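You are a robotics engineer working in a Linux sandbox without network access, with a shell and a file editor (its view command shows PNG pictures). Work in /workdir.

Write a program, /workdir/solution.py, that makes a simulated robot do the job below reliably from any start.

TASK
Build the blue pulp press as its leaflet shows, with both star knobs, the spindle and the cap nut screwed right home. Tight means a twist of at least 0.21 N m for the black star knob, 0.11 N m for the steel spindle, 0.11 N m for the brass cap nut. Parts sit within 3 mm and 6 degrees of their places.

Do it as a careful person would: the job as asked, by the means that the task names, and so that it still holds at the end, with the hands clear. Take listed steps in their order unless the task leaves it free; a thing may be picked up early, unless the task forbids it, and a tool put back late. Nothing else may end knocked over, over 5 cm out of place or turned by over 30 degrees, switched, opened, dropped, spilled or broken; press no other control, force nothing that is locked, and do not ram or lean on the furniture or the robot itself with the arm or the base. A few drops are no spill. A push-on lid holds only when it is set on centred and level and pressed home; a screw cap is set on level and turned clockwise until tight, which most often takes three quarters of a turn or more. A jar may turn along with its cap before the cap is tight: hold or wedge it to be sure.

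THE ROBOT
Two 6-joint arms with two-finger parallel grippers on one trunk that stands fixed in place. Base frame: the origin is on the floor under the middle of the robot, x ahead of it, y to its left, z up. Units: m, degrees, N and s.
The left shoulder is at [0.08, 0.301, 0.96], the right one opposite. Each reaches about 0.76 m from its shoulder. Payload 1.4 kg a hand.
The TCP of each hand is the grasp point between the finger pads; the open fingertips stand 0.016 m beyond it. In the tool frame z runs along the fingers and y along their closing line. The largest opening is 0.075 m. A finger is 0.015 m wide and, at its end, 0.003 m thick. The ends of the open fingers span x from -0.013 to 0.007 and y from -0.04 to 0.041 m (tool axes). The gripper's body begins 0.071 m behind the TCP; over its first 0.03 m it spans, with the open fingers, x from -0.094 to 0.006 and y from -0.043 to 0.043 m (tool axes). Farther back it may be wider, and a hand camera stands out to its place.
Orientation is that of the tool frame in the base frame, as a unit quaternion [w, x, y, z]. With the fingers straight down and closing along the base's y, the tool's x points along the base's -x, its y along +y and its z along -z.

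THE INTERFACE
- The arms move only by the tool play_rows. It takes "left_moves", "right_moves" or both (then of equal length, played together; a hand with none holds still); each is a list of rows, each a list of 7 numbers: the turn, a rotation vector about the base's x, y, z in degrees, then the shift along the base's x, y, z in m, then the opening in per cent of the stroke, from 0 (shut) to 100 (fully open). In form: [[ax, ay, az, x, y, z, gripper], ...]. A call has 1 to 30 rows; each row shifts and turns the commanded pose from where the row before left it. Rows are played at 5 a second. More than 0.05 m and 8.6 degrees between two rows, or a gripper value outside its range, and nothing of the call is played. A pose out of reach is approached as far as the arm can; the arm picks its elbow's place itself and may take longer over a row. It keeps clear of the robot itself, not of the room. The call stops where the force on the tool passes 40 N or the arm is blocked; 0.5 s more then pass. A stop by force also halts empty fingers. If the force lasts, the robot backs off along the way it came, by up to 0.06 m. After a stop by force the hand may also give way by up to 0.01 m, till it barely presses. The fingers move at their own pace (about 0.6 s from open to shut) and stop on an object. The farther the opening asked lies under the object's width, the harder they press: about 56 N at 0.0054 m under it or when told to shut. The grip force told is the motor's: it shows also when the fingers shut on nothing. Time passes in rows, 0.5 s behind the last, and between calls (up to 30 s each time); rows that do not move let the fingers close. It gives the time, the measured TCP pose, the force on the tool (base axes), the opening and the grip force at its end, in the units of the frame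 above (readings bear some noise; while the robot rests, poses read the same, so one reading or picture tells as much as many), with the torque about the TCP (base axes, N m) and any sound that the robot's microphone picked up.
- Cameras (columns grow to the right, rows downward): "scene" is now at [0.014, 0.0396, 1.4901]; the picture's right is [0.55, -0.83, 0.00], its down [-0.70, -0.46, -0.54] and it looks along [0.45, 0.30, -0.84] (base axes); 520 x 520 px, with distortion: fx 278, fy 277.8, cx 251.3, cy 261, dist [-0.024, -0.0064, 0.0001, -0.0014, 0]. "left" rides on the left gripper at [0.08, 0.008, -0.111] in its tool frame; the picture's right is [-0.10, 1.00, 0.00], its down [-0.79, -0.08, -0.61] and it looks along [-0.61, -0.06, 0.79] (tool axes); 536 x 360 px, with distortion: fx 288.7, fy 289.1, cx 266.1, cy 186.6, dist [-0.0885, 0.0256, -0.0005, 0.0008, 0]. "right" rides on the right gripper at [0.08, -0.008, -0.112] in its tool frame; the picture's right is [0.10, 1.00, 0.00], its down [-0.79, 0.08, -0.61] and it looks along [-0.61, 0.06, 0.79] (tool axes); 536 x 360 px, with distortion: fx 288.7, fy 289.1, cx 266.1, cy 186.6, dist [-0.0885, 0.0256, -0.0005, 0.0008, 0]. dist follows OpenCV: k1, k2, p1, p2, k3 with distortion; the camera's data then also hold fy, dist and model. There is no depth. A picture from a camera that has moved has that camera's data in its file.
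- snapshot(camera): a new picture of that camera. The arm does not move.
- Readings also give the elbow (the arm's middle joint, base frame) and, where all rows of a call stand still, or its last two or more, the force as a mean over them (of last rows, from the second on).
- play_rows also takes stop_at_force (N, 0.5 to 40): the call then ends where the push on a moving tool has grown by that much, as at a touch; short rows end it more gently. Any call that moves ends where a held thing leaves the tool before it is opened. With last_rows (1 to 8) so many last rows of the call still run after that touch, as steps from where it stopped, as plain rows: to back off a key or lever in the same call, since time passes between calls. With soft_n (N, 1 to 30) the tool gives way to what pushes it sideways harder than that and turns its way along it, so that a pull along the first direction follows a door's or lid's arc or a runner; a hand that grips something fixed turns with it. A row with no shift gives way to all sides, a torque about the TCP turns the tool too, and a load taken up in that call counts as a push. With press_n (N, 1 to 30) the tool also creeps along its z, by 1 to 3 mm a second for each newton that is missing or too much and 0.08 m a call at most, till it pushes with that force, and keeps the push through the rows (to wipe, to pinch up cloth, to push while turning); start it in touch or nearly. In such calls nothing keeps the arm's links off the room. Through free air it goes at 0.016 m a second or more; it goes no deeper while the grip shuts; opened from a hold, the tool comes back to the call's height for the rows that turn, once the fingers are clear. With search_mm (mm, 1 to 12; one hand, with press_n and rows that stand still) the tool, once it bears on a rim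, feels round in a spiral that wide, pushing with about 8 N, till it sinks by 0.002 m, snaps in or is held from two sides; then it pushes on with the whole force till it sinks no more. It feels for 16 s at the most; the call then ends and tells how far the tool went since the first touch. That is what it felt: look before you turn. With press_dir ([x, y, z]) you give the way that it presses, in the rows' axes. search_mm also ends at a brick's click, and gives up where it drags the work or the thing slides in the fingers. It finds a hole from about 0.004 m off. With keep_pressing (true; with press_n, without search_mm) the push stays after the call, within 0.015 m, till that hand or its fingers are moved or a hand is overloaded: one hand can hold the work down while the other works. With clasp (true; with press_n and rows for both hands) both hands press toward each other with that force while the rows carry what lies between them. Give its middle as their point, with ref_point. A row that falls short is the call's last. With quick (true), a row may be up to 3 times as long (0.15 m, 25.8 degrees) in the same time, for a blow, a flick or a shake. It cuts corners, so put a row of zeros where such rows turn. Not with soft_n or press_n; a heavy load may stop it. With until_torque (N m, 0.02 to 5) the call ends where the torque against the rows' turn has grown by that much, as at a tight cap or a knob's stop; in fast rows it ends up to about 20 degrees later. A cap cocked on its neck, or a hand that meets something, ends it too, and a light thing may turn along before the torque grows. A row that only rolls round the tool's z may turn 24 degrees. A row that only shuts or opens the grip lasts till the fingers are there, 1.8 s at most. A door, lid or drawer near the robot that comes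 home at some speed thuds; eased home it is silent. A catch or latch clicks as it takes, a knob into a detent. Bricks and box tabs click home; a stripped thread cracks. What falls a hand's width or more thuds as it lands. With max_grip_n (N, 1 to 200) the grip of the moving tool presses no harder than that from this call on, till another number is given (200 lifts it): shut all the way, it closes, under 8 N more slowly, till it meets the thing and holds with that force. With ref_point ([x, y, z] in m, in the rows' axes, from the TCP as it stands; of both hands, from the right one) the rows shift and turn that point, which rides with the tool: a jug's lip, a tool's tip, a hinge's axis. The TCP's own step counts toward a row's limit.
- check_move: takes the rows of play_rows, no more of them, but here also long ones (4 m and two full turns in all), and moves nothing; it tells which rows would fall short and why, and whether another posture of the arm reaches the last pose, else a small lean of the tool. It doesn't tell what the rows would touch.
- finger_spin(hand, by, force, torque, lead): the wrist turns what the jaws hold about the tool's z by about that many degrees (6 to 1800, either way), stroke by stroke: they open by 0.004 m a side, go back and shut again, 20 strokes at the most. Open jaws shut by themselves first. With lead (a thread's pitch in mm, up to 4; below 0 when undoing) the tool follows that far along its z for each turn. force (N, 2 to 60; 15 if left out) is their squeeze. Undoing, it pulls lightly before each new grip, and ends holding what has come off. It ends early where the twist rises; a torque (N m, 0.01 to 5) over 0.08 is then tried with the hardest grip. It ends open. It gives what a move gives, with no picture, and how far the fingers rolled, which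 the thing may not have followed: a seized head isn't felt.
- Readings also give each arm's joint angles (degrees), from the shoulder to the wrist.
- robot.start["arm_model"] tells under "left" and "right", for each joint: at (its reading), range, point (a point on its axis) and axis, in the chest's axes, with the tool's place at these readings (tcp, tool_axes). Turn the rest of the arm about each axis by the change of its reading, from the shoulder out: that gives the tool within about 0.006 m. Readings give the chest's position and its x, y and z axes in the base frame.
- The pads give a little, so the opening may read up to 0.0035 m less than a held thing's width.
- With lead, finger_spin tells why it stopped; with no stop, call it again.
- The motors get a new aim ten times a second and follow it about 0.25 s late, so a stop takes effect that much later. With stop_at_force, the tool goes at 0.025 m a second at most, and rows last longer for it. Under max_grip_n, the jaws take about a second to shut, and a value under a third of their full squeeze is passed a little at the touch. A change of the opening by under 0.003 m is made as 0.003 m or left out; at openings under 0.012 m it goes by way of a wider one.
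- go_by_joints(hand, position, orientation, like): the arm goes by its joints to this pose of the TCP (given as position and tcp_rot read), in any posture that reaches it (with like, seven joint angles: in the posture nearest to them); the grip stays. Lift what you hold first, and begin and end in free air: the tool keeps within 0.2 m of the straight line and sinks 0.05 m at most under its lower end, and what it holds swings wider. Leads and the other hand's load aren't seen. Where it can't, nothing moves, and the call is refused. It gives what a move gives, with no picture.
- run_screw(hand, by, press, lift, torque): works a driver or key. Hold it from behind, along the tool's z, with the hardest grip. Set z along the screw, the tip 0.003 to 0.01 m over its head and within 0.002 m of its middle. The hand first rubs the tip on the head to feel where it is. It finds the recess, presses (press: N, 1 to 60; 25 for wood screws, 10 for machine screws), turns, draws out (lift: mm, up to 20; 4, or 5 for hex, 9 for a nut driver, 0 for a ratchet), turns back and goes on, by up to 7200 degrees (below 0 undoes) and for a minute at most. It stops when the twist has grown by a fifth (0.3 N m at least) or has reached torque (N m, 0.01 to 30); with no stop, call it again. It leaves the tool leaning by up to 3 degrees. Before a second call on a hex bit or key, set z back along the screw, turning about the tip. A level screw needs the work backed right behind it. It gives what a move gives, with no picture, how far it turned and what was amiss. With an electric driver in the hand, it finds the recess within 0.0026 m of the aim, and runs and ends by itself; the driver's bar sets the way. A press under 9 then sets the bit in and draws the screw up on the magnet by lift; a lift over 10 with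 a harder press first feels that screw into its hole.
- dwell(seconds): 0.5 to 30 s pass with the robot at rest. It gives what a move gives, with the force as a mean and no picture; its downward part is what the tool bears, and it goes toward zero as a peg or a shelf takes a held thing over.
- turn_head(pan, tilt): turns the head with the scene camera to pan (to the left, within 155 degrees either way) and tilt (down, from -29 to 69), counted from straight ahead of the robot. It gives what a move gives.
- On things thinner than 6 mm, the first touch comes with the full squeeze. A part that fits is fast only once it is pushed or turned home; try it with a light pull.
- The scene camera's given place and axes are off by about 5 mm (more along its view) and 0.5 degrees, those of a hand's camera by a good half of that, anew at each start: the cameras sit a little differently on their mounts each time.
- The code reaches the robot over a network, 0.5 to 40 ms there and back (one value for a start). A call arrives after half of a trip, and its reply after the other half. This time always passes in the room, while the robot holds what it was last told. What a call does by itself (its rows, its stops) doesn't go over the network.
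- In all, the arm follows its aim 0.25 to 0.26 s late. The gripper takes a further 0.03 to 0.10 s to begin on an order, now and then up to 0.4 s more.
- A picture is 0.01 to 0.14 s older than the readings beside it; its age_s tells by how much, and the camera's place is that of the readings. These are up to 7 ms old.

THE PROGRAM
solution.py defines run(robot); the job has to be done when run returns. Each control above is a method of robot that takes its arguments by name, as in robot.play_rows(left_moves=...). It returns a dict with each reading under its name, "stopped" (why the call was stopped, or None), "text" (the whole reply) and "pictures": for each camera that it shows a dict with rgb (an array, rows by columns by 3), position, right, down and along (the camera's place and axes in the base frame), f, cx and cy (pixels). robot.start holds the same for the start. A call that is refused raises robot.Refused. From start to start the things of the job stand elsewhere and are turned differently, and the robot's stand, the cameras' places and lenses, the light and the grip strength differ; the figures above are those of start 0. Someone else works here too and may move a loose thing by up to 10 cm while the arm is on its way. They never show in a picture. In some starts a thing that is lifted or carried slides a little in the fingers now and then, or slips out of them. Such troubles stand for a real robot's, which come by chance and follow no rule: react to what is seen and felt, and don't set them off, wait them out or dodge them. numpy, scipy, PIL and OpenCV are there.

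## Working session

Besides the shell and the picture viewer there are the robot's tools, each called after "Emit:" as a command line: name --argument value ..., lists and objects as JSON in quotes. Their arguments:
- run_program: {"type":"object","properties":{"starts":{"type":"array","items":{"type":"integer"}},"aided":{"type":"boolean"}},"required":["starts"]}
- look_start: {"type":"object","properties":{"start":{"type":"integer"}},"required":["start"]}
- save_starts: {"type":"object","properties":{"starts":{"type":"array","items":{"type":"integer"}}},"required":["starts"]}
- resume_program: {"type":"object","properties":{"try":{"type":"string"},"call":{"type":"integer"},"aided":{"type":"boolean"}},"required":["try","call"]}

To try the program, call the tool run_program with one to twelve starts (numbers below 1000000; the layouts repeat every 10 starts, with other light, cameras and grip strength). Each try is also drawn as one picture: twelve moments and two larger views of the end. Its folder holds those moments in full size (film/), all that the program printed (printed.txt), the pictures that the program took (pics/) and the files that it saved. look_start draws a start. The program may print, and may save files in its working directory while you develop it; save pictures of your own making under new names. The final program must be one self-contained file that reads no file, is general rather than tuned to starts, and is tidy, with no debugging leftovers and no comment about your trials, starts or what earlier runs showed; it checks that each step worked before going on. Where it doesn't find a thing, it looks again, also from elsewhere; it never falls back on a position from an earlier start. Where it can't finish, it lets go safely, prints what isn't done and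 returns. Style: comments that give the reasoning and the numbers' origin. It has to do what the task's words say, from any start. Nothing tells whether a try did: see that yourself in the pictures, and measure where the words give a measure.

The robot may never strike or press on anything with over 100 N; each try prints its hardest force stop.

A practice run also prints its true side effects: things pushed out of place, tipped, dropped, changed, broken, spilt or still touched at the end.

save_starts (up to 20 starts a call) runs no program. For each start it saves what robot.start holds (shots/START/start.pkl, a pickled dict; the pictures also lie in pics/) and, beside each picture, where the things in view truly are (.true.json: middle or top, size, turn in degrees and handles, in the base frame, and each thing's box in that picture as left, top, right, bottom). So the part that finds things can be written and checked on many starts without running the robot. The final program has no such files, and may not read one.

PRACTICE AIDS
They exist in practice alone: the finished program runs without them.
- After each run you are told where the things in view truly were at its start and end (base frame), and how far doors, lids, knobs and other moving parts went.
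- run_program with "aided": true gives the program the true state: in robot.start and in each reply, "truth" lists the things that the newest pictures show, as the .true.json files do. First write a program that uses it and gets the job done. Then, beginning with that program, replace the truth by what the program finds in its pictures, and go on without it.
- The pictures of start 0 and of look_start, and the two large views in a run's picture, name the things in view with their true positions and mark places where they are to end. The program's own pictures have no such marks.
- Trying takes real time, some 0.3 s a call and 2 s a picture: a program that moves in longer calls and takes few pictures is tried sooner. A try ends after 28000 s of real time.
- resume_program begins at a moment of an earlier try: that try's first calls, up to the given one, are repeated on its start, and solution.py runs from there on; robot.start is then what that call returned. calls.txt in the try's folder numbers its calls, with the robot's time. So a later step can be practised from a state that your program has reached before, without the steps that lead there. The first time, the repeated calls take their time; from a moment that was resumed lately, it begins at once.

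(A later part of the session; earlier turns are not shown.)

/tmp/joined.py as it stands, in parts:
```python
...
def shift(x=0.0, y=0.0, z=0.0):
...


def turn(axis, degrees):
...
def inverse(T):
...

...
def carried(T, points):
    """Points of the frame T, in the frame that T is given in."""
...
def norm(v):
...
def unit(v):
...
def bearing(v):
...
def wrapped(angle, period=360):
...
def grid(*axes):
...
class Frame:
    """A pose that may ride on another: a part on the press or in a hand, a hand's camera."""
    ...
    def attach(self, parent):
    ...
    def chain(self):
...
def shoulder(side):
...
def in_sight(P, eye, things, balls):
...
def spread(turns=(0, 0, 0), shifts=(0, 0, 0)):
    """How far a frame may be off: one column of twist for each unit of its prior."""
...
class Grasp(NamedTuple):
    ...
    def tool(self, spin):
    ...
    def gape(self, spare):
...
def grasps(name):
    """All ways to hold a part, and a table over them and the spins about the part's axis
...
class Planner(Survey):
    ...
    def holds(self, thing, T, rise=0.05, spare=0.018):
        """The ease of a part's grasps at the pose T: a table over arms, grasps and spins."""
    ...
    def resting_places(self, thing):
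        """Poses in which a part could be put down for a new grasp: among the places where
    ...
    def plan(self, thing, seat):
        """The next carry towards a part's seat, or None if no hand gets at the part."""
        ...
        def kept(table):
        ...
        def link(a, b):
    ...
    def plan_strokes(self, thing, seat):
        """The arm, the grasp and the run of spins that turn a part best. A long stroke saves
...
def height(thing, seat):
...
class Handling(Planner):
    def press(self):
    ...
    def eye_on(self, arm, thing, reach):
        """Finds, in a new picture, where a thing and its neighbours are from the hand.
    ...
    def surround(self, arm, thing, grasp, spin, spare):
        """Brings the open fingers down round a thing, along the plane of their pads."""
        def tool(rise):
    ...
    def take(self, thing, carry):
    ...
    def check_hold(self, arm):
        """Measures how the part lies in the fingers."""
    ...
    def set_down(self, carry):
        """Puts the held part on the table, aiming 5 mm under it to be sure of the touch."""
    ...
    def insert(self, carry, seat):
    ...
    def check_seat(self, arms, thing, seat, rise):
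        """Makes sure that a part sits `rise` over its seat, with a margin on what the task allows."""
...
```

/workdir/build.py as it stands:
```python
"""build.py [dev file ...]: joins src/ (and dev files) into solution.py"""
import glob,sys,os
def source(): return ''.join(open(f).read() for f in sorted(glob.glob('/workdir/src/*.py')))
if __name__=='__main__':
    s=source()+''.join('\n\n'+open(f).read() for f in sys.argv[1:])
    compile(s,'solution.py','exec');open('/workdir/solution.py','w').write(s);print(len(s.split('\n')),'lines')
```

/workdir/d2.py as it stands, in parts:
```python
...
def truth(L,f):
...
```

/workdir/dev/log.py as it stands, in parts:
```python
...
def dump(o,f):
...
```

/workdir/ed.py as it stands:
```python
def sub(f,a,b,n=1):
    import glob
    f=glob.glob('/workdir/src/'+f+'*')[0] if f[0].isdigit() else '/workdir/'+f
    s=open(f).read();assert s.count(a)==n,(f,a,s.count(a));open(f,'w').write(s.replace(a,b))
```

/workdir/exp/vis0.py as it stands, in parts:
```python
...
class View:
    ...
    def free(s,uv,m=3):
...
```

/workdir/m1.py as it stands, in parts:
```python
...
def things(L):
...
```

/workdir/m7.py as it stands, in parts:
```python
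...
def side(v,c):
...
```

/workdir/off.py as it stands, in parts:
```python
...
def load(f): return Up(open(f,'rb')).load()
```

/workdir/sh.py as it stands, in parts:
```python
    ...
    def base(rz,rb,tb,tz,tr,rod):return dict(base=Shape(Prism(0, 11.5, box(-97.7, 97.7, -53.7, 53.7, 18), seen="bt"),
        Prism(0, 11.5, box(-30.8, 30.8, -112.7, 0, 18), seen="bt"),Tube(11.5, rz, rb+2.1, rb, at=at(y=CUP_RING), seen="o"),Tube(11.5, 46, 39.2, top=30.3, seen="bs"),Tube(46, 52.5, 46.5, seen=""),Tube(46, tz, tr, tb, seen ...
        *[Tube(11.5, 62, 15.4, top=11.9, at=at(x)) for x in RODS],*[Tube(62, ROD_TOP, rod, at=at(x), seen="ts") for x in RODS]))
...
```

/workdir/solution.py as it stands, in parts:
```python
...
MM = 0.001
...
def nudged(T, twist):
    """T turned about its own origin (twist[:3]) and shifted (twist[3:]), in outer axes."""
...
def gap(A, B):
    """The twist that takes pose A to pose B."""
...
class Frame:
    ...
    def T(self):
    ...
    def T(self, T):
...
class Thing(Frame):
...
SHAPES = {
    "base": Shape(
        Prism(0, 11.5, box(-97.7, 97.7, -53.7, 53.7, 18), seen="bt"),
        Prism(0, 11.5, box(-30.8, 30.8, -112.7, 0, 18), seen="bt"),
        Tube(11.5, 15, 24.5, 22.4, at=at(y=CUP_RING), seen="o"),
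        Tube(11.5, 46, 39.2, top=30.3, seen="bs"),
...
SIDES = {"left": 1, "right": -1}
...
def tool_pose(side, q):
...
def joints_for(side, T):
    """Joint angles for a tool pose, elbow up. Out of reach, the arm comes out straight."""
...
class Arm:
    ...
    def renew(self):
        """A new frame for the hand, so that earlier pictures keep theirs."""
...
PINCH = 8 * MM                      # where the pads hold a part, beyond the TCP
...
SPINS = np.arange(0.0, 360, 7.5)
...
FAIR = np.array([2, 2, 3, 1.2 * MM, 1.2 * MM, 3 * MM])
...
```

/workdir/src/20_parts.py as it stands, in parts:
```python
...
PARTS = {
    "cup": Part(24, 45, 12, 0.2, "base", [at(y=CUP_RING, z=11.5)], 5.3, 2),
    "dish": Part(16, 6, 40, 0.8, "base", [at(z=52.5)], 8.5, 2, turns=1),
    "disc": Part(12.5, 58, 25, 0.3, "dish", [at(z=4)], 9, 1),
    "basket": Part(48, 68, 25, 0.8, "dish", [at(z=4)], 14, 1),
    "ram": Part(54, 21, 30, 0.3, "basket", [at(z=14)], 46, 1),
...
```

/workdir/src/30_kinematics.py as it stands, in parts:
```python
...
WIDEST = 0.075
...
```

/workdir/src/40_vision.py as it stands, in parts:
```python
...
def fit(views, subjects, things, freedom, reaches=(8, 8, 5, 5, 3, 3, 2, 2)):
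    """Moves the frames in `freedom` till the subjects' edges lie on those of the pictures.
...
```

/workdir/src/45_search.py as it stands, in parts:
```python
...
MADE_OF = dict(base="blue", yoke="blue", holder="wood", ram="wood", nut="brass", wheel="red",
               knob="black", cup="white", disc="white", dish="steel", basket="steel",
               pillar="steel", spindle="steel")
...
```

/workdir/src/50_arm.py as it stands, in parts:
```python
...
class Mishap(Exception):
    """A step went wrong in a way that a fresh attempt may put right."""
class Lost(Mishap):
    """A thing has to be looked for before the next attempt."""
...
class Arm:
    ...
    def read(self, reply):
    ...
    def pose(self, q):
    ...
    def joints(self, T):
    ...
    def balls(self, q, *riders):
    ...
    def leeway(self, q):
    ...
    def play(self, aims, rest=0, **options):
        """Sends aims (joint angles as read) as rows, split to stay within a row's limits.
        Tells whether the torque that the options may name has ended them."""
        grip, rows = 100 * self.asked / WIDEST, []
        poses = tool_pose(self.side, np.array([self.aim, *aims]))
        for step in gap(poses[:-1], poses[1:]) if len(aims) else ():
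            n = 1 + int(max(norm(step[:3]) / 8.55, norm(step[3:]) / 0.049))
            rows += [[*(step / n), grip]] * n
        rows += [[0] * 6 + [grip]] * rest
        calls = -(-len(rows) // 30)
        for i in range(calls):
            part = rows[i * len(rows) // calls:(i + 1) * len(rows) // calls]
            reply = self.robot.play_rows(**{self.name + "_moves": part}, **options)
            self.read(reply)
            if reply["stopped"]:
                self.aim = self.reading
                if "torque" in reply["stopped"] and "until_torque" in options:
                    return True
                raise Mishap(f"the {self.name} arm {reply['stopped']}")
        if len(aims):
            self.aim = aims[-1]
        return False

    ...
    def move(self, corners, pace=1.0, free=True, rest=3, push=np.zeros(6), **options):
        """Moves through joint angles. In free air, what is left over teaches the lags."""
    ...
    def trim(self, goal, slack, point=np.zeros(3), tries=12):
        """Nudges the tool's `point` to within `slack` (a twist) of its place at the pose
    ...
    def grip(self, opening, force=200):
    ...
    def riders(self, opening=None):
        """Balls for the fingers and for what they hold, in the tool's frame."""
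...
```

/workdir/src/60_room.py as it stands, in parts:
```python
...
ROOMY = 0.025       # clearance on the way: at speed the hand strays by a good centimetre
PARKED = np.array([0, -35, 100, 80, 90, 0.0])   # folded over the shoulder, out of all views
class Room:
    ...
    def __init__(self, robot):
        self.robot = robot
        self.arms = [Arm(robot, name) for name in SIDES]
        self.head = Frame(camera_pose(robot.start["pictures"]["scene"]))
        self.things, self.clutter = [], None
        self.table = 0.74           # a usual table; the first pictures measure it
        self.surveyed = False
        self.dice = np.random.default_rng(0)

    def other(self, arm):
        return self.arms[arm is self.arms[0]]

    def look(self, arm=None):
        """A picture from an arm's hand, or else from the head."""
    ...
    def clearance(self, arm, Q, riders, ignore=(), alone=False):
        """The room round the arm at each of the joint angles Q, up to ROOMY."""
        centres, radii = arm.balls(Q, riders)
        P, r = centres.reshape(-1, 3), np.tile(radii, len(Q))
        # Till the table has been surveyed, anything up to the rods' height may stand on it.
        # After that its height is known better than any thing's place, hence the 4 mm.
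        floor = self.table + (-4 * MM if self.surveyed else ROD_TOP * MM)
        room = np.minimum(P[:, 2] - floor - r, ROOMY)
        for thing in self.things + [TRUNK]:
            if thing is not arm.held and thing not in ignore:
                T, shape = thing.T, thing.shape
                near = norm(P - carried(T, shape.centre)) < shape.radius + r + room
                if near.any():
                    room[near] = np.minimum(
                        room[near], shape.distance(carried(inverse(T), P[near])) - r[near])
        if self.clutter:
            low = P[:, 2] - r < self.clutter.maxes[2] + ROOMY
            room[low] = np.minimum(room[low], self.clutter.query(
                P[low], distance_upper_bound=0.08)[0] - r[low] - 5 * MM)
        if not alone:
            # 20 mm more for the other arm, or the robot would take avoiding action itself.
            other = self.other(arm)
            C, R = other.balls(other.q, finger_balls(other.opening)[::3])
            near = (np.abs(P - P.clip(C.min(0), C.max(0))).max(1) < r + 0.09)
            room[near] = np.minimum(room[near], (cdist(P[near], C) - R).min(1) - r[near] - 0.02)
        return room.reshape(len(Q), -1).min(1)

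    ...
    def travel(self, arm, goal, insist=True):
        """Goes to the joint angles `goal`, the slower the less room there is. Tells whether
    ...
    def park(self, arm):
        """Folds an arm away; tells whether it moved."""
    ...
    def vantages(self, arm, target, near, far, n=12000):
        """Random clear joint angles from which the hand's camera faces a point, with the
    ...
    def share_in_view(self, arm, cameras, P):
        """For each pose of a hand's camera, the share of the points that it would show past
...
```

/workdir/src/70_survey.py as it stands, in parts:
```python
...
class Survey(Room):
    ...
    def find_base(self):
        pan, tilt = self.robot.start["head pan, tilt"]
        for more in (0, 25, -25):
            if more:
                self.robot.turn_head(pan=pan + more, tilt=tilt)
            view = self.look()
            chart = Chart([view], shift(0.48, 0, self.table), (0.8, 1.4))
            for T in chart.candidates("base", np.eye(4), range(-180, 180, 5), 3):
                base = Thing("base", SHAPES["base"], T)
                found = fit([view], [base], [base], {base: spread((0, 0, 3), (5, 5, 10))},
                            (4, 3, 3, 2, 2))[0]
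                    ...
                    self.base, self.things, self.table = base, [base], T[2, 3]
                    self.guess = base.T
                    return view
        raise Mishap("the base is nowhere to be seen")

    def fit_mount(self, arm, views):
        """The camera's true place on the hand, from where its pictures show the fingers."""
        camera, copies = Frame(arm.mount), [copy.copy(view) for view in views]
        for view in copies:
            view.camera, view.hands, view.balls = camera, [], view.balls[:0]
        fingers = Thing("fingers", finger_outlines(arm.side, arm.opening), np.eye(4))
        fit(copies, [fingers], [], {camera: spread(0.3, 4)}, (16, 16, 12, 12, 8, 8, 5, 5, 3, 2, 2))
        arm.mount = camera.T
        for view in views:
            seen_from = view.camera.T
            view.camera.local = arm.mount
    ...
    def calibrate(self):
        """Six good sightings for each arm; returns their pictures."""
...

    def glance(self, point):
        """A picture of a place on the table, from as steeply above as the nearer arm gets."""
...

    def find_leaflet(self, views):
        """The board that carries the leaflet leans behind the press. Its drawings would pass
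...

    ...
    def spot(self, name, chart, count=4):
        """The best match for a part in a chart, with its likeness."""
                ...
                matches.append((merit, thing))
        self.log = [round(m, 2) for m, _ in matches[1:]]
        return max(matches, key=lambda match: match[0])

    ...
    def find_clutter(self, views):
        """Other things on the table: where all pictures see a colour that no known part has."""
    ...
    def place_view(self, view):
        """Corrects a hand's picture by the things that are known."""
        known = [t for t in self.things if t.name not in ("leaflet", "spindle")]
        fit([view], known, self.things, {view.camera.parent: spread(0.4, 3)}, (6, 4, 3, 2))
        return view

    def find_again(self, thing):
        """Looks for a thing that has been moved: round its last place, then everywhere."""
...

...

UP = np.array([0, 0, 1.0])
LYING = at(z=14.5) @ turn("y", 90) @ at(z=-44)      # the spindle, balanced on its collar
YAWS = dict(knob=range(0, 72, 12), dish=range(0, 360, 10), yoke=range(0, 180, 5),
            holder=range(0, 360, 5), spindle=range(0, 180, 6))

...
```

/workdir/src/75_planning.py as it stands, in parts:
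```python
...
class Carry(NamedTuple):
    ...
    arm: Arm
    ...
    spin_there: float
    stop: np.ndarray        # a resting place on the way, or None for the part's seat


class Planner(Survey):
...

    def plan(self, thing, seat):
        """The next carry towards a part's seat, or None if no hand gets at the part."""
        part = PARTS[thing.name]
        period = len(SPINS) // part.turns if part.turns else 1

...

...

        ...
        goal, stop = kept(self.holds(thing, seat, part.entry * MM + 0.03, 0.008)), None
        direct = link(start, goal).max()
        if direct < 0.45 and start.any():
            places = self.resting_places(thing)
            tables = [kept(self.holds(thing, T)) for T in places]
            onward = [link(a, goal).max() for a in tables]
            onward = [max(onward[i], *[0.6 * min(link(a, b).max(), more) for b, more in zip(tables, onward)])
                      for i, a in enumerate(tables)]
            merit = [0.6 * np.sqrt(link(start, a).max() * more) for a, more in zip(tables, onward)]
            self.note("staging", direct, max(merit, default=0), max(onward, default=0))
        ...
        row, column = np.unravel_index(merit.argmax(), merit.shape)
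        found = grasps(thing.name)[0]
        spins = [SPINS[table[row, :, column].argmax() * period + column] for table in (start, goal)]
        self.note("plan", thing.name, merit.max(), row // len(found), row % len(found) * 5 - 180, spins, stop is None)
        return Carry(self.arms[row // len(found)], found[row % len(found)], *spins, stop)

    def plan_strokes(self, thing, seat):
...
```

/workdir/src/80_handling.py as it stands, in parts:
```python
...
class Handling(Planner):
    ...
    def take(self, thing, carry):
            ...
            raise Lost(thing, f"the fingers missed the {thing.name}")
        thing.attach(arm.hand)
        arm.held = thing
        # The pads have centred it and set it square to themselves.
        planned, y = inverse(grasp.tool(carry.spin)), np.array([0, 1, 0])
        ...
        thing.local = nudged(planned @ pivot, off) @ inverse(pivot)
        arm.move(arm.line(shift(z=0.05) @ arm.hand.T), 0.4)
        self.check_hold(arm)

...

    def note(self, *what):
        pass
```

View /workdir/start0/pics/000_scene.png

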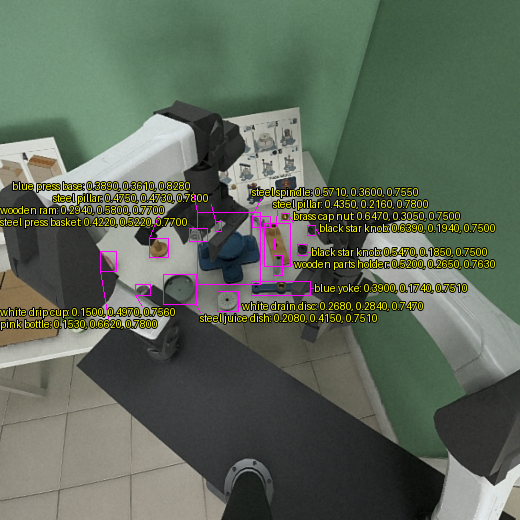

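```bash
cd /workdir && mkdir -p old/v3 && cp -r src dev old/v3/ && cat > e.py <<'EOF'
from ed import sub
# ---- room: fences, note hook
sub('60','''        self.things, self.clutter = [], None
''','''        self.things, self.clutter, self.fences = [], None, []
''')
sub('60','''    def other(self, arm):
''','''    def note(self, *what):
        pass

    def other(self, arm):
''')
sub('80','''
    def note(self, *what):
        pass
''','')
sub('60','''        if self.clutter:
''','''        for outward, bottles, wall in self.fences:
            out = P @ outward + r
            over = P[:, 2] - r - self.table - 0.1
            room = np.minimum(room, np.minimum(wall - out, np.maximum(bottles - out, over)))
        if self.clutter:
''')
sub('70','''                    self.guess = base.T
                    return view
        raise Mishap("the base is nowhere to be seen")
''','''                    self.guess = base.T
                    self.fence_in(carried(base.T, [[-0.35, 0, 0], [0.35, 0, 0]]))
                    return view
        raise Mishap("the base is nowhere to be seen")

    def fence_in(self, P):
        """Only the room between the parts and the arms is known to be free. To the sides of
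        it there may be bottles (0.1 m high), and farther out a wall."""
        self.fences = []
        for outward in np.outer((-1, 1), self.base.T[:3, 0]):
            parts = (P @ outward).max()
            arms = max((C @ outward + r).max() for C, r in (arm.balls(PARKED) for arm in self.arms))
            self.fences.append((outward, parts + 0.06, max(parts + 0.1, arms + ROOMY)))
''')
a=open('src/70_survey.py').read()
i=a.index('    def glance(');j=a.index('    def find_leaflet')
a=a[:i]+'''    def glance(self, point, span=0.12, earlier=()):
        """A picture of the table for `span` round a point, from as near and as steeply above
        as the nearer arm gets, and from elsewhere than the `earlier` pictures."""
        arm = min(self.arms, key=lambda a: norm(shoulder(a.side) - point))
        self.park(self.other(arm))
        arm.asked = WIDEST
        Q, cameras = self.vantages(arm, point, 0.09 + 1.3 * span, 0.5, 30000)
        if len(Q) == 0:
            raise Mishap(f"the {arm.name} hand gets no view of the table")
        x, y = grid(*[np.linspace(-span, span, 7)] * 2)
        P, eyes = point + np.c_[x, y, 0 * x + 0.01], cameras[:, :3, 3]
        merit = self.share_in_view(arm, cameras, P) ** 2 * (eyes - point)[:, 2] / norm(eyes - point) ** 3
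        for view in earlier:
            merit *= np.minimum(norm(unit(eyes - point) - unit(view.eye - point)), 0.6)
        best = np.argsort(-merit)[:30]
        merit = [merit[k] * in_sight(P, eyes[k], self.things, np.zeros((0, 4))).mean() ** 2 for k in best]
        self.travel(arm, Q[best[np.argmax(merit)]])
        return self.place_view(self.look(arm))

'''+a[j:]
i=a.index('    def find_again(');j=a.index('UP = np.array')
a=a[:i]+'''    def overview(self):
        """Pictures of the table on both sides of the press."""
        return [self.glance(carried(self.base.T, [x, y, 0]))
                for x in (-0.25, 0.27) for y in (-0.1, 0.1)]

    def find_again(self, thing):
        """Looks for a thing that has been moved or dropped: round its last place from two
        sides, then all over the table."""
        group = [t for t in self.things if thing in t.chain()]
        last, views = np.r_[thing.T[:2, 3], self.table], []
        self.things = [t for t in self.things if t not in group]
        try:
            for attempt in range(4):
                wide = attempt > 1
                views += self.overview() if wide else [self.glance(last, earlier=views)]
                chart = (self.chart(views, self.base.T, (0.9, 0.48)) if wide
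                         else self.chart(views, shift(*last), (0.34, 0.34)))
                merit, found = self.spot(thing.name, chart)
                self.note("again", views[-1:], [found or thing], merit)
                if merit > 0.42:
                    thing.parent, thing.local = None, found.T
                    return
            raise Mishap(f"the {thing.name} is nowhere to be seen")
        finally:
            self.things += group

    def survey(self):
        for arm in self.arms:
            self.park(arm)
        views = [self.find_base()] + self.calibrate()
        fit(views[:1], [self.base], self.things, {self.head: spread(0.5, 5)})
        views += self.overview()
        self.find_parts(views)
        self.stake_out()
        return views

    def find_parts(self, views):
        self.find_leaflet(views)
        # Each round leaves out what the ones before have found: the faintest parts come last.
        for names in (("yoke", "holder", "ram", "wheel", "knob", "knob", "nut", "dish", "basket", "disc"),
                      ("cup", "pillar", "pillar"), ("spindle",)):
            chart = self.chart(views, self.base.T, (0.9, 0.48))
            for name in names:
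                merit, thing = self.spot(name, chart)
                self.note("found", name, merit)
                if thing:
                    self.things.append(thing)
        self.find_clutter(views)

    def stake_out(self):
        """Between the parts' places there is sure to be table to put things down on."""
        places = np.array([t.T[:3, 3] for t in self.things if t.name != "leaflet"])
        x, y = grid(*[np.arange(-0.5, 0.5, 0.01)] * 2)
        P, sides = carried(self.base.T, np.c_[x, y, 0 * x]), ConvexHull(places[:, :2]).equations
        self.bench = P[(P[:, :2] @ sides[:, :2].T + sides[:, 2]).max(1) < 0]
        self.fence_in(places)
        self.surveyed = True


'''+a[j:]
a=a.replace('''        self.log = [round(m, 2) for m, _ in matches[1:]]
''','').replace('holder=range(0, 360, 5), spindle','holder=range(0, 360, 5), base=range(0, 360, 5), spindle')
open('src/70_survey.py','w').write(a)
sub('70','''        known = [t for t in self.things if t.name not in ("leaflet", "spindle")]
        fit([view], known, self.things, {view.camera.parent: spread(0.4, 3)}, (6, 4, 3, 2))
''','''        known = [t for t in self.things if t.name not in ("leaflet", "spindle")]
        if known:
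            fit([view], known, self.things, {view.camera.parent: spread(0.4, 3)}, (6, 4, 3, 2))
''')

# ---- planning: a held part
sub('75','''    def plan(self, thing, seat):
        """The next carry towards a part's seat, or None if no hand gets at the part."""
        part = PARTS[thing.name]
''','''    def plan(self, thing, seat, begun=None):
        """The next carry towards a part's seat, or None if no hand gets at the part. A carry
        that was `begun` and went wrong is given a new end on the table."""
        part, found = PARTS[thing.name], grasps(thing.name)[0]
''')
sub('75','''        direct = link(start, goal).max()
        if direct < 0.45 and start.any():
            places = self.resting_places(thing)
''','''        direct = link(start, goal).max()
        if begun:
            held = np.zeros((len(self.arms), len(found), len(SPINS)))
            held[self.arms.index(begun.arm), [g is begun.grasp for g in found], SPINS == begun.spin] = 1
            start, direct = kept(held), -1
        if direct < 0.45 and start.any():
            places = self.resting_places(thing) + ([begun.origin] if begun else [])
''')
sub('75','''        found = grasps(thing.name)[0]
        spins =''','''        spins =''')
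sub('75','''found[row % len(found)], *spins, stop)''','''found[row % len(found)], *spins,
                     begun.origin if begun else thing.T, stop)''')
sub('75','''    stop: np.ndarray  ''','''    origin: np.ndarray      # where the part is taken from
    stop: np.ndarray  ''')
sub('80','''        thing.attach(arm.hand)
        arm.held = thing
''','''        rise = 0.05 if thing.parent is None else PARTS[thing.name].entry * MM + 0.03
        thing.attach(arm.hand)
        arm.held = thing
''')
sub('80','''        arm.move(arm.line(shift(z=0.05) @ arm.hand.T), 0.4)
        self.check_hold(arm)''','''        arm.move(arm.line(shift(z=rise) @ arm.hand.T), 0.4)
        self.check_hold(arm)''')
sub('50','''                if "torque" in reply["stopped"] and "until_torque" in options:
''','''                if "until_torque" in options and any(why in reply["stopped"] for why in ("torque", "left the tool")):
''')
EOF
python3 e.py
cat > src/85_screwing.py <<'EOF'


# ------------------------------------------------------------------------------ screwing
# The tilted hand swings round the part's axis, lets go, swings back and grips again.

LIGHT_GRIP, FIRM_GRIP = 15, 45      # N; the first slips at about 0.2 N m and so can't strip a thread
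DOWNWARD = np.array([0, 0, 0, 0, 0, -2.0])      # N, to let a thread catch


class Screwing(Handling):

    def screw(self, thing, seat):
        """Runs a part down in quick, light strokes, and tightens it in slow, firm ones."""
        part = PARTS[thing.name]
        arm, grasp, spins = self.plan_strokes(thing, seat)
        self.park(self.other(arm))
        self.surround(arm, thing, grasp, spins[0] - bearing((inverse(seat.T) @ thing.T)[:3, 0]), 0.014)

        def path(spins, pitch=0):
            axis = pose(seat.T[:3, :3], thing.T[:3, 3])
            return arm.joints(axis @ shift(z=pitch * MM * (spins - spins[0]) / 360) @ grasp.tool(spins))

        bias, resisted, turned = np.zeros(6), False, 0
        for stroke in itertools.count():
            if turned > 360 * (part.thread / part.pitch + 4):
                raise Mishap(f"the {thing.name} turns and turns")
            firm = resisted or height(thing, seat) < 0.4 * part.pitch * MM
            arc = spins[:9] if firm else spins
            arm.grip(0, FIRM_GRIP if firm else LIGHT_GRIP)
            if abs(arm.opening - part.width * MM) > 5 * MM:
                raise Mishap(f"the fingers missed the {thing.name}")
            before, Q = arm.hand.T, path(arc, part.pitch)
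            resisted = arm.move(Q, 0.33 if firm else 1.2, False, 0, DOWNWARD,
                                until_torque=part.tight + 0.08 if firm else 0.12)
            angle = -wrapped(bearing((arm.hand.T @ inverse(before))[:3, 0]))
            self.note("stroke", stroke, firm, resisted, angle, gap(arm.hand.T, arm.pose(Q[-1])), arm.opening, height(thing, seat))
            drop = min(part.pitch * MM * angle / 360, max(height(thing, seat), 0))
            thing.T, turned = thing.T @ shift(z=-drop) @ turn("z", -angle), turned + max(angle, 30)
            arm.grip(grasp.gape(0.014))
            Q = path(np.linspace(spins[0] - angle, spins[0], len(arc)))
            arm.move(Q + np.outer(np.linspace(0, 1, len(Q)), bias), 1.2, False, 1)
            bias += 0.5 * (Q[-1] - arm.q).clip(-1, 1)
            self.note("back", gap(arm.hand.T, arm.pose(Q[-1])))
            if resisted or stroke % 3 == 0:
                arm.play([], 2)
                if self.eye_on(arm, thing, 1) < 0.25:
                    raise Lost(thing, f"the {thing.name} is no longer on its thread")
                self.note("high", gap(seat.T, thing.T))
            if firm and resisted and height(thing, seat) < 1.5 * MM:
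                break
            ready = arm.pose(path(spins[:1])[0])
            if np.abs(gap(arm.hand.T, ready) / FAIR).max() > 2.2:
                arm.trim(ready, FAIR * [1, 1, 2, 1.6, 1.6, 0.6], PINCH, 4)
        arm.move(arm.line(shift(z=0.045) @ arm.hand.T), 0.3)
        self.check_seat([arm], thing, seat, 0)
EOF
cat > src/90_run.py <<'EOF'


# ------------------------------------------------------------------------------- the job

class Job(Screwing):

    def __init__(self, robot):
        super().__init__(robot)
        self.placed, self.started, self.missing, self.carry = [], [], [], None

    def build(self):
        hosts = {"base": self.base}
        for name, part in PARTS.items():
            # Of two like parts, each goes to the rod on its own side.
            alike = sorted((t for t in self.things if t.name == name),
                           key=lambda t: t.T[:3, 3] @ self.base.T[:3, 0])
            for thing, place in zip(alike, part.seats):
                self.mount(thing, Frame(place, hosts[part.host]))
                self.placed.append(name)
                hosts[name] = thing

    def mount(self, thing, seat):
        """Gets one part to its seat, starting afresh after each mishap."""
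        trouble = None
        for _ in range(12):
            try:
                if trouble:
                    self.recover(seat)
                    trouble = None
                if self.advance(thing, seat):
                    return
            except Mishap as mishap:
                trouble = mishap
                print(f"{mishap}; trying again".capitalize())
                self.note("mishap", mishap)
                if isinstance(mishap, Lost) and mishap.thing not in self.missing:
                    self.missing.append(mishap.thing)
        raise Mishap(f"the {thing.name} could not be fitted")

    def advance(self, thing, seat):
        """One carry, and the screwing if it was the last. Tells whether the part is home."""
        if thing not in self.started:
            self.carry = self.plan(thing, seat)
            if self.carry is None:
                raise Mishap(f"no hand gets at the {thing.name}")
            self.park(self.other(self.carry.arm))
            self.take(thing, self.carry)
            if self.carry.stop is not None:
                self.set_down(self.carry)
                return False
            self.insert(self.carry, seat)
            self.started.append(thing)
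        if PARTS[thing.name].thread:
            self.screw(thing, seat)
        return True

    def recover(self, seat):
        """Frees the hands, and looks for whatever is not where it was thought to be."""
        for arm in self.arms:
            thing, rise = arm.held, 0.04
            if thing and arm.opening < 0.5 * self.carry.grasp.width:
                thing.attach(None)
                arm.held = None
                self.missing += [thing] * (thing not in self.missing)
            elif thing and norm(gap(thing.T, seat.T)[3:5]) < 0.02:
                rise = max(PARTS[thing.name].entry * MM + 0.02 - height(thing, seat), 0.01)
            if not arm.held and arm.asked == 0:
                arm.grip(arm.opening + 0.012)
            line = arm.line(shift(z=rise) @ arm.hand.T)
            line = line[np.cumprod(arm.leeway(line) > 0) > 0]
            if len(line) and self.clearance(arm, arm.q[None], arm.riders())[0] < ROOMY - MM:
                arm.move(line, 0.3, free=False)
        for arm in self.arms:
            if arm.held:
                self.park(self.other(arm))
                self.check_hold(arm)
                aside = self.plan(arm.held, seat, self.carry)
                if aside is None:
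                    raise Mishap(f"there is no room to put the {arm.held.name} down")
                self.set_down(aside)
        while self.missing:
            thing = self.missing[0]
            self.find_again(thing)
            self.started = [t for t in self.started if t is not thing]
            self.missing.pop(0)

    def finish(self):
        for arm in self.arms:
            self.park(arm)


def run(robot):
    job = Job(robot)
    try:
        job.survey()
        job.build()
    except (Mishap, robot.Refused) as trouble:
        print(f"Gave up: {trouble}")
    job.finish()
EOF
cat > mk_lay.py <<'EOF'
from d2 import *
out={}
for n in range(10):
    f={0:'runs/011_start10',2:'runs/011_start12',7:'runs/011_start17',8:'runs/011_start18',9:'runs/011_start19'}.get(n,'runs/010_start%d'%n)
    L=load(f+'/log.pkl');s=L['s'];th=truth(L,f)
    seen=[]
    for t in th:
        if not any(u[0]==t.name and norm(u[1][:3,3]-t.T[:3,3])<.02 for u in seen): seen.append((t.name,t.T))
    lf=[T for nm,T in pickle.load(open(f+'/th.pkl','rb')) if nm=='leaflet'] if os.path.exists(f+'/th.pkl') else []
    out[n]=dict(base=s.base.T,things=seen+[('leaflet',T) for T in lf],stands=[a.usual_stand if hasattr(a,'usual_stand') else a.stand for a in s.arms])
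    print(n,len(seen),len(lf),sorted(set(MADE_OF)-{a for a,_ in seen}))
pickle.dump(out,open('lays.pkl','wb'))
EOF
python3 mk_lay.py
```

```text
0 15 1 ['base']Traceback (most recent call last):
  File "/workdir/mk_lay.py", line 10, in <module>
    out[n]=dict(base=s.base.T,things=seen+[('leaflet',T) for T in lf],stands=[a.usual_stand if hasattr(a,'usual_stand') else a.stand for a in s.arms])
                                                                                                                             ^^^^^^^
AttributeError: 'Arm' object has no attribute 'stand'. Did you mean: 'hand'?
```

```bash
cd /workdir && sed -i "s/,stands=\[.*\])$/)/" mk_lay.py && python3 mk_lay.py && cat > mock.py <<'EOF'
"""mock.py layout...: runs the job on a kinematic stand-in (no pictures, no contacts)"""
from off import *
import solution as S, traceback
LAY=pickle.load(open('/workdir/lays.pkl','rb'))
class Mock:
    class Refused(Exception):pass
    def __init__(s,n):
        s.start=pickle.load(open(f'/workdir/shots/{n}/start.pkl','rb'));s.r=dict(s.start,stopped=None);s.t=0;s.calls=0;s.pics=0
        s.cmd={};s.q={}
        for k,side in SIDES.items():
            w,x,y,z=s.start[k+'_tcp_rot'];s.cmd[k]=pose(Rotation.from_quat([x,y,z,w]).as_matrix(),s.start[k+'_position']);s.q[k]=joints_for(side,s.cmd[k])
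    def snapshot(s,camera): s.pics+=1;return s.start
    def play_rows(s,**k):
        s.calls+=1;s.r=dict(s.r,stopped=None)
        for nm,side in SIDES.items():
            rows=k.get(nm+'_moves') or []
            assert len(rows)<=30
            for row in rows:
                row=np.array(row);assert norm(row[:3])<=8.6 and norm(row[3:6])<=.05 and 0<=row[6]<=100
                s.cmd[nm]=nudged(s.cmd[nm],row[:6]);a=joints_for(side,s.cmd[nm])
                f=np.array([.45,.3+2.4*norm((s.cmd[nm][:3,3]-shoulder(side))[:2]),1,.8,.85,.8]);s.q[nm]=np.clip(s.q[nm],a-f,a+f);s.t+=.2
            if rows:
                s.t+=.5;T=tool_pose(side,s.q[nm]);x,y,z,w=Rotation.from_matrix(T[:3,:3]).as_quat()
                s.r[nm+'_tcp_rot']=[w,x,y,z];s.r[nm+'_position']=T[:3,3];s.r[nm+'_grip_width']=max(row[6]*.00075,s.width)if row[6]==0 else row[6]*.00075
                if k.get('until_torque',0)>.125:s.r['stopped']='torque'
        return s.r
def fake_fit(views,subjects,things,freedom,*a): return {t:1 for t in subjects},{t:100 for t in subjects},{}
S.fit=fake_fit;S.hunt=lambda *a:None;S.slopes=lambda r:None
class J(Job):
    def note(s,kind,*a):
        if kind in os.environ.get('K','plan,staging,strokes,mishap').split(','): print('  ',kind,*[round(x,2) if isinstance(x,float) else x for x in a if not isinstance(x,(View,Thing))],'t=%d'%s.robot.t)
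    def surround(s,arm,thing,grasp,*a): s.robot.width=grasp.width-.001;return Job.surround(s,arm,thing,grasp,*a)
    def mount(s,thing,seat):
        if thing.name in os.environ.get('N',thing.name).split(','):
            try:return Job.mount(s,thing,seat)
            except Mishap as e:print('   FAIL',e)
        thing.attach(s.base);thing.T=seat.T
def job(n):
    R=Mock(n);s=J(R);s.base=Thing('base',SHAPES['base'],LAY[n]['base']);s.things=[s.base]+[Thing(a,SHAPES[a],T) for a,T in LAY[n]['things']];s.table=s.base.T[2,3]
    for a in s.arms:
        T=shift(*shoulder(a.side));a.stand=a.usual_stand=nudged(T,np.array([0,-1.1,0,0,0,0]))@inverse(T);a.renew();s.park(a)
    s.stake_out();return s
if __name__=='__main__':
  for n in map(int,sys.argv[1:]):
    s=job(n);t0=time.time();print('layout',n)
    try:s.build();s.finish()
    except Exception:traceback.print_exc()
    print('  t',round(s.robot.t),'calls',s.robot.calls,'pics',s.robot.pics,'cpu',round(time.time()-t0))
EOF
timeout 550 python3 mock.py 7
```

```text
0 15 1 ['base']
1 14 1 ['base']
2 14 1 ['base']
3 15 1 ['base']
4 14 1 ['base']
5 15 1 ['base']
6 15 1 ['base']
7 15 1 ['base']
8 14 1 ['base']
9 15 1 ['base']
layout 7
  t 5 calls 2 pics 0 cpu 0Traceback (most recent call last):
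  File "/workdir/mock.py", line 46, in <module>
    try:s.build();s.finish()
        ~~~~~~~^^
  File "/tmp/joined.py", line 1999, in build
    self.mount(thing, Frame(place, hosts[part.host]))
    ~~~~~~~~~~^^^^^^^^^^^^^^^^^^^^^^^^^^^^^^^^^^^^^^^
  File "/workdir/mock.py", line 35, in mount
    try:return Job.mount(s,thing,seat)
               ~~~~~~~~~^^^^^^^^^^^^^^
  File "/tmp/joined.py", line 2011, in mount
    if self.advance(thing, seat):
       ~~~~~~~~~~~~^^^^^^^^^^^^^
  File "/tmp/joined.py", line 2024, in advance
    self.carry = self.plan(thing, seat)
                 ~~~~~~~~~^^^^^^^^^^^^^
  File "/tmp/joined.py", line 1640, in plan
    goal, stop = kept(self.holds(thing, seat, part.entry * MM + 0.03, 0.008)), None
                      ~~~~~~~~~~^^^^^^^^^^^^^^^^^^^^^^^^^^^^^^^^^^^^^^^^^^^^
  File "/tmp/joined.py", line 1597, in holds
    tools = T @ np.array([grasp.tool(SPINS) for grasp in found])
            ~~^~~~~~~~~~~~~~~~~~~~~~~~~~~~~~~~~~~~~~~~~~~~~~~~~~
ValueError: matmul: Input operand 0 does not have enough dimensions (has 0, gufunc core with signature (n?,k),(k,m?)->(n?,m?) requires 1)
```

```bash
cd /workdir && cat > e.py <<'EOF'
from ed import sub
sub('75','self.holds(thing, seat, part.entry','self.holds(thing, seat.T, part.entry')
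sub('75','self.holds(thing, seat, PARTS','self.holds(thing, seat.T, PARTS')
EOF
python3 e.py; python3 - <<'EOF'
import pickle,collections
L=pickle.load(open('/workdir/lays.pkl','rb'))
for n in L:
    c=collections.Counter(a for a,_ in L[n]['things']);print(n,{k:v for k,v in c.items() if v!=(2 if k in('pillar','knob') else 1)},[T[:3,3].round(3) for a,T in L[n]['things'] if c[a]!=(2 if a in('pillar','knob') else 1)])
EOF
timeout 550 python3 mock.py 7
```

```text
0 {'leaflet': 2} [array([0.685, 0.506, 0.739]), array([0.622, 0.433, 0.739])]
1 {} []
2 {} []
3 {'leaflet': 2} [array([ 0.755, -0.052,  0.734]), array([ 0.66 , -0.055,  0.734])]
4 {} []
5 {'leaflet': 2} [array([ 0.813, -0.09 ,  0.736]), array([ 0.718, -0.099,  0.736])]
6 {'leaflet': 2} [array([0.778, 0.222, 0.73 ]), array([0.682, 0.22 , 0.73 ])]
7 {'leaflet': 2} [array([ 0.755, -0.064,  0.735]), array([ 0.659, -0.062,  0.735])]
8 {} []
9 {'leaflet': 2} [array([0.623, 0.557, 0.736]), array([0.563, 0.483, 0.736])]
layout 7
   plan cup 0.93 0 35 [np.float64(232.5), np.float64(90.0)] True t=5
   plan dish 0.86 0 20 [np.float64(97.5), np.float64(97.5)] True t=54
   plan disc 0.49 0 15 [np.float64(90.0), np.float64(82.5)] True t=106
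   plan basket 0.97 0 25 [np.float64(90.0), np.float64(30.0)] True t=154
   plan ram 1.0 0 25 [np.float64(285.0), np.float64(120.0)] True t=215
   plan pillar 0.83 0 45 [np.float64(30.0), np.float64(37.5)] True t=267
   plan pillar 0.99 1 35 [np.float64(0.0), np.float64(112.5)] True t=315
   plan yoke 0.89 0 35 [np.float64(7.5), np.float64(7.5)] True t=371
   plan knob 0.81 1 45 [np.float64(0.0), np.float64(150.0)] True t=421
   strokes knob 0.48 0 40 135.0 135.0 t=468
   plan knob 0.92 1 40 [np.float64(67.5), np.float64(157.5)] True t=693
   strokes knob 0.48 1 50 187.5 135.0 t=742
No clear way for the right arm; trying again
   mishap no clear way for the right arm t=746
   strokes knob 0.48 1 50 187.5 135.0 t=746
No clear way for the right arm; trying again
   mishap no clear way for the right arm t=746
   strokes knob 0.48 1 50 187.5 135.0 t=746
No clear way for the right arm; trying again
   mishap no clear way for the right arm t=746
   strokes knob 0.48 1 50 187.5 135.0 t=746
No clear way for the right arm; trying again
   mishap no clear way for the right arm t=746
   strokes knob 0.48 1 50 187.5 135.0 t=746
No clear way for the right arm; trying again
   mishap no clear way for the right arm t=746
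   strokes knob 0.48 1 50 187.5 135.0 t=746
No clear way for the right arm; trying again
   mishap no clear way for the right arm t=746
   strokes knob 0.48 1 50 187.5 135.0 t=746
No clear way for the right arm; trying again
   mishap no clear way for the right arm t=746
   strokes knob 0.48 1 50 187.5 135.0 t=746
No clear way for the right arm; trying again
   mishap no clear way for the right arm t=746
   strokes knob 0.48 1 50 187.5 135.0 t=746
No clear way for the right arm; trying again
   mishap no clear way for the right arm t=746
   strokes knob 0.48 1 50 187.5 135.0 t=746
No clear way for the right arm; trying again
   mishap no clear way for the right arm t=746
   strokes knob 0.48 1 50 187.5 135.0 t=746
No clear way for the right arm; trying again
   mishap no clear way for the right arm t=746
   strokes knob 0.48 1 50 187.5 135.0 t=746
No clear way for the right arm; trying again
   mishap no clear way for the right arm t=746
   FAIL the knob could not be fitted
   staging 0.0 0.39 0.6 t=746
   plan spindle 0.71 1 185 [np.float64(330.0), np.float64(157.5)] False t=746
   plan spindle 0.6 1 65 [np.float64(172.5), np.float64(157.5)] True t=779
   strokes spindle 0.39 0 60 127.5 135.0 t=826
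No clear way for the left arm; trying again
   mishap no clear way for the left arm t=830
   strokes spindle 0.39 0 60 127.5 135.0 t=830
No clear way for the left arm; trying again
   mishap no clear way for the left arm t=830
   strokes spindle 0.39 0 60 127.5 135.0 t=830
No clear way for the left arm; trying again
   mishap no clear way for the left arm t=830
   strokes spindle 0.39 0 60 127.5 135.0 t=830
No clear way for the left arm; trying again
   mishap no clear way for the left arm t=830
   strokes spindle 0.39 0 60 127.5 135.0 t=830
No clear way for the left arm; trying again
   mishap no clear way for the left arm t=830
   strokes spindle 0.39 0 60 127.5 135.0 t=830
No clear way for the left arm; trying again
   mishap no clear way for the left arm t=830
   strokes spindle 0.39 0 60 127.5 135.0 t=830
No clear way for the left arm; trying again
   mishap no clear way for the left arm t=830
   strokes spindle 0.39 0 60 127.5 135.0 t=830
No clear way for the left arm; trying again
   mishap no clear way for the left arm t=830
   strokes spindle 0.39 0 60 127.5 135.0 t=830
No clear way for the left arm; trying again
   mishap no clear way for the left arm t=830
   strokes spindle 0.39 0 60 127.5 135.0 t=830
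No clear way for the left arm; trying again
   mishap no clear way for the left arm t=830
   strokes spindle 0.39 0 60 127.5 135.0 t=830
No clear way for the left arm; trying again
   mishap no clear way for the left arm t=830
   FAIL the spindle could not be fitted
   plan wheel 0.95 1 45 [np.float64(52.5), np.float64(120.0)] True t=830
   plan nut 0.81 1 40 [np.float64(195.0), np.float64(127.5)] True t=882
   strokes nut 0.48 0 50 120.0 120.0 t=929
No clear way for the left arm; trying again
   mishap no clear way for the left arm t=933
   strokes nut 0.48 0 50 120.0 120.0 t=933
No clear way for the left arm; trying again
   mishap no clear way for the left arm t=933
   strokes nut 0.48 0 50 120.0 120.0 t=933
No clear way for the left arm; trying again
   mishap no clear way for the left arm t=933
   strokes nut 0.48 0 50 120.0 120.0 t=933
No clear way for the left arm; trying again
   mishap no clear way for the left arm t=933
   strokes nut 0.48 0 50 120.0 120.0 t=933
No clear way for the left arm; trying again
   mishap no clear way for the left arm t=933
   strokes nut 0.48 0 50 120.0 120.0 t=933
No clear way for the left arm; trying again
   mishap no clear way for the left arm t=933
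   strokes nut 0.48 0 50 120.0 120.0 t=933
No clear way for the left arm; trying again
   mishap no clear way for the left arm t=933
   strokes nut 0.48 0 50 120.0 120.0 t=933
No clear way for the left arm; trying again
   mishap no clear way for the left arm t=933
   strokes nut 0.48 0 50 120.0 120.0 t=933
No clear way for the left arm; trying again
   mishap no clear way for the left arm t=933
   strokes nut 0.48 0 50 120.0 120.0 t=933
No clear way for the left arm; trying again
   mishap no clear way for the left arm t=933
   strokes nut 0.48 0 50 120.0 120.0 t=933
No clear way for the left arm; trying again
   mishap no clear way for the left arm t=933
   strokes nut 0.48 0 50 120.0 120.0 t=933
No clear way for the left arm; trying again
   mishap no clear way for the left arm t=933
   FAIL the nut could not be fitted
  t 938 calls 425 pics 129 cpu 24
```

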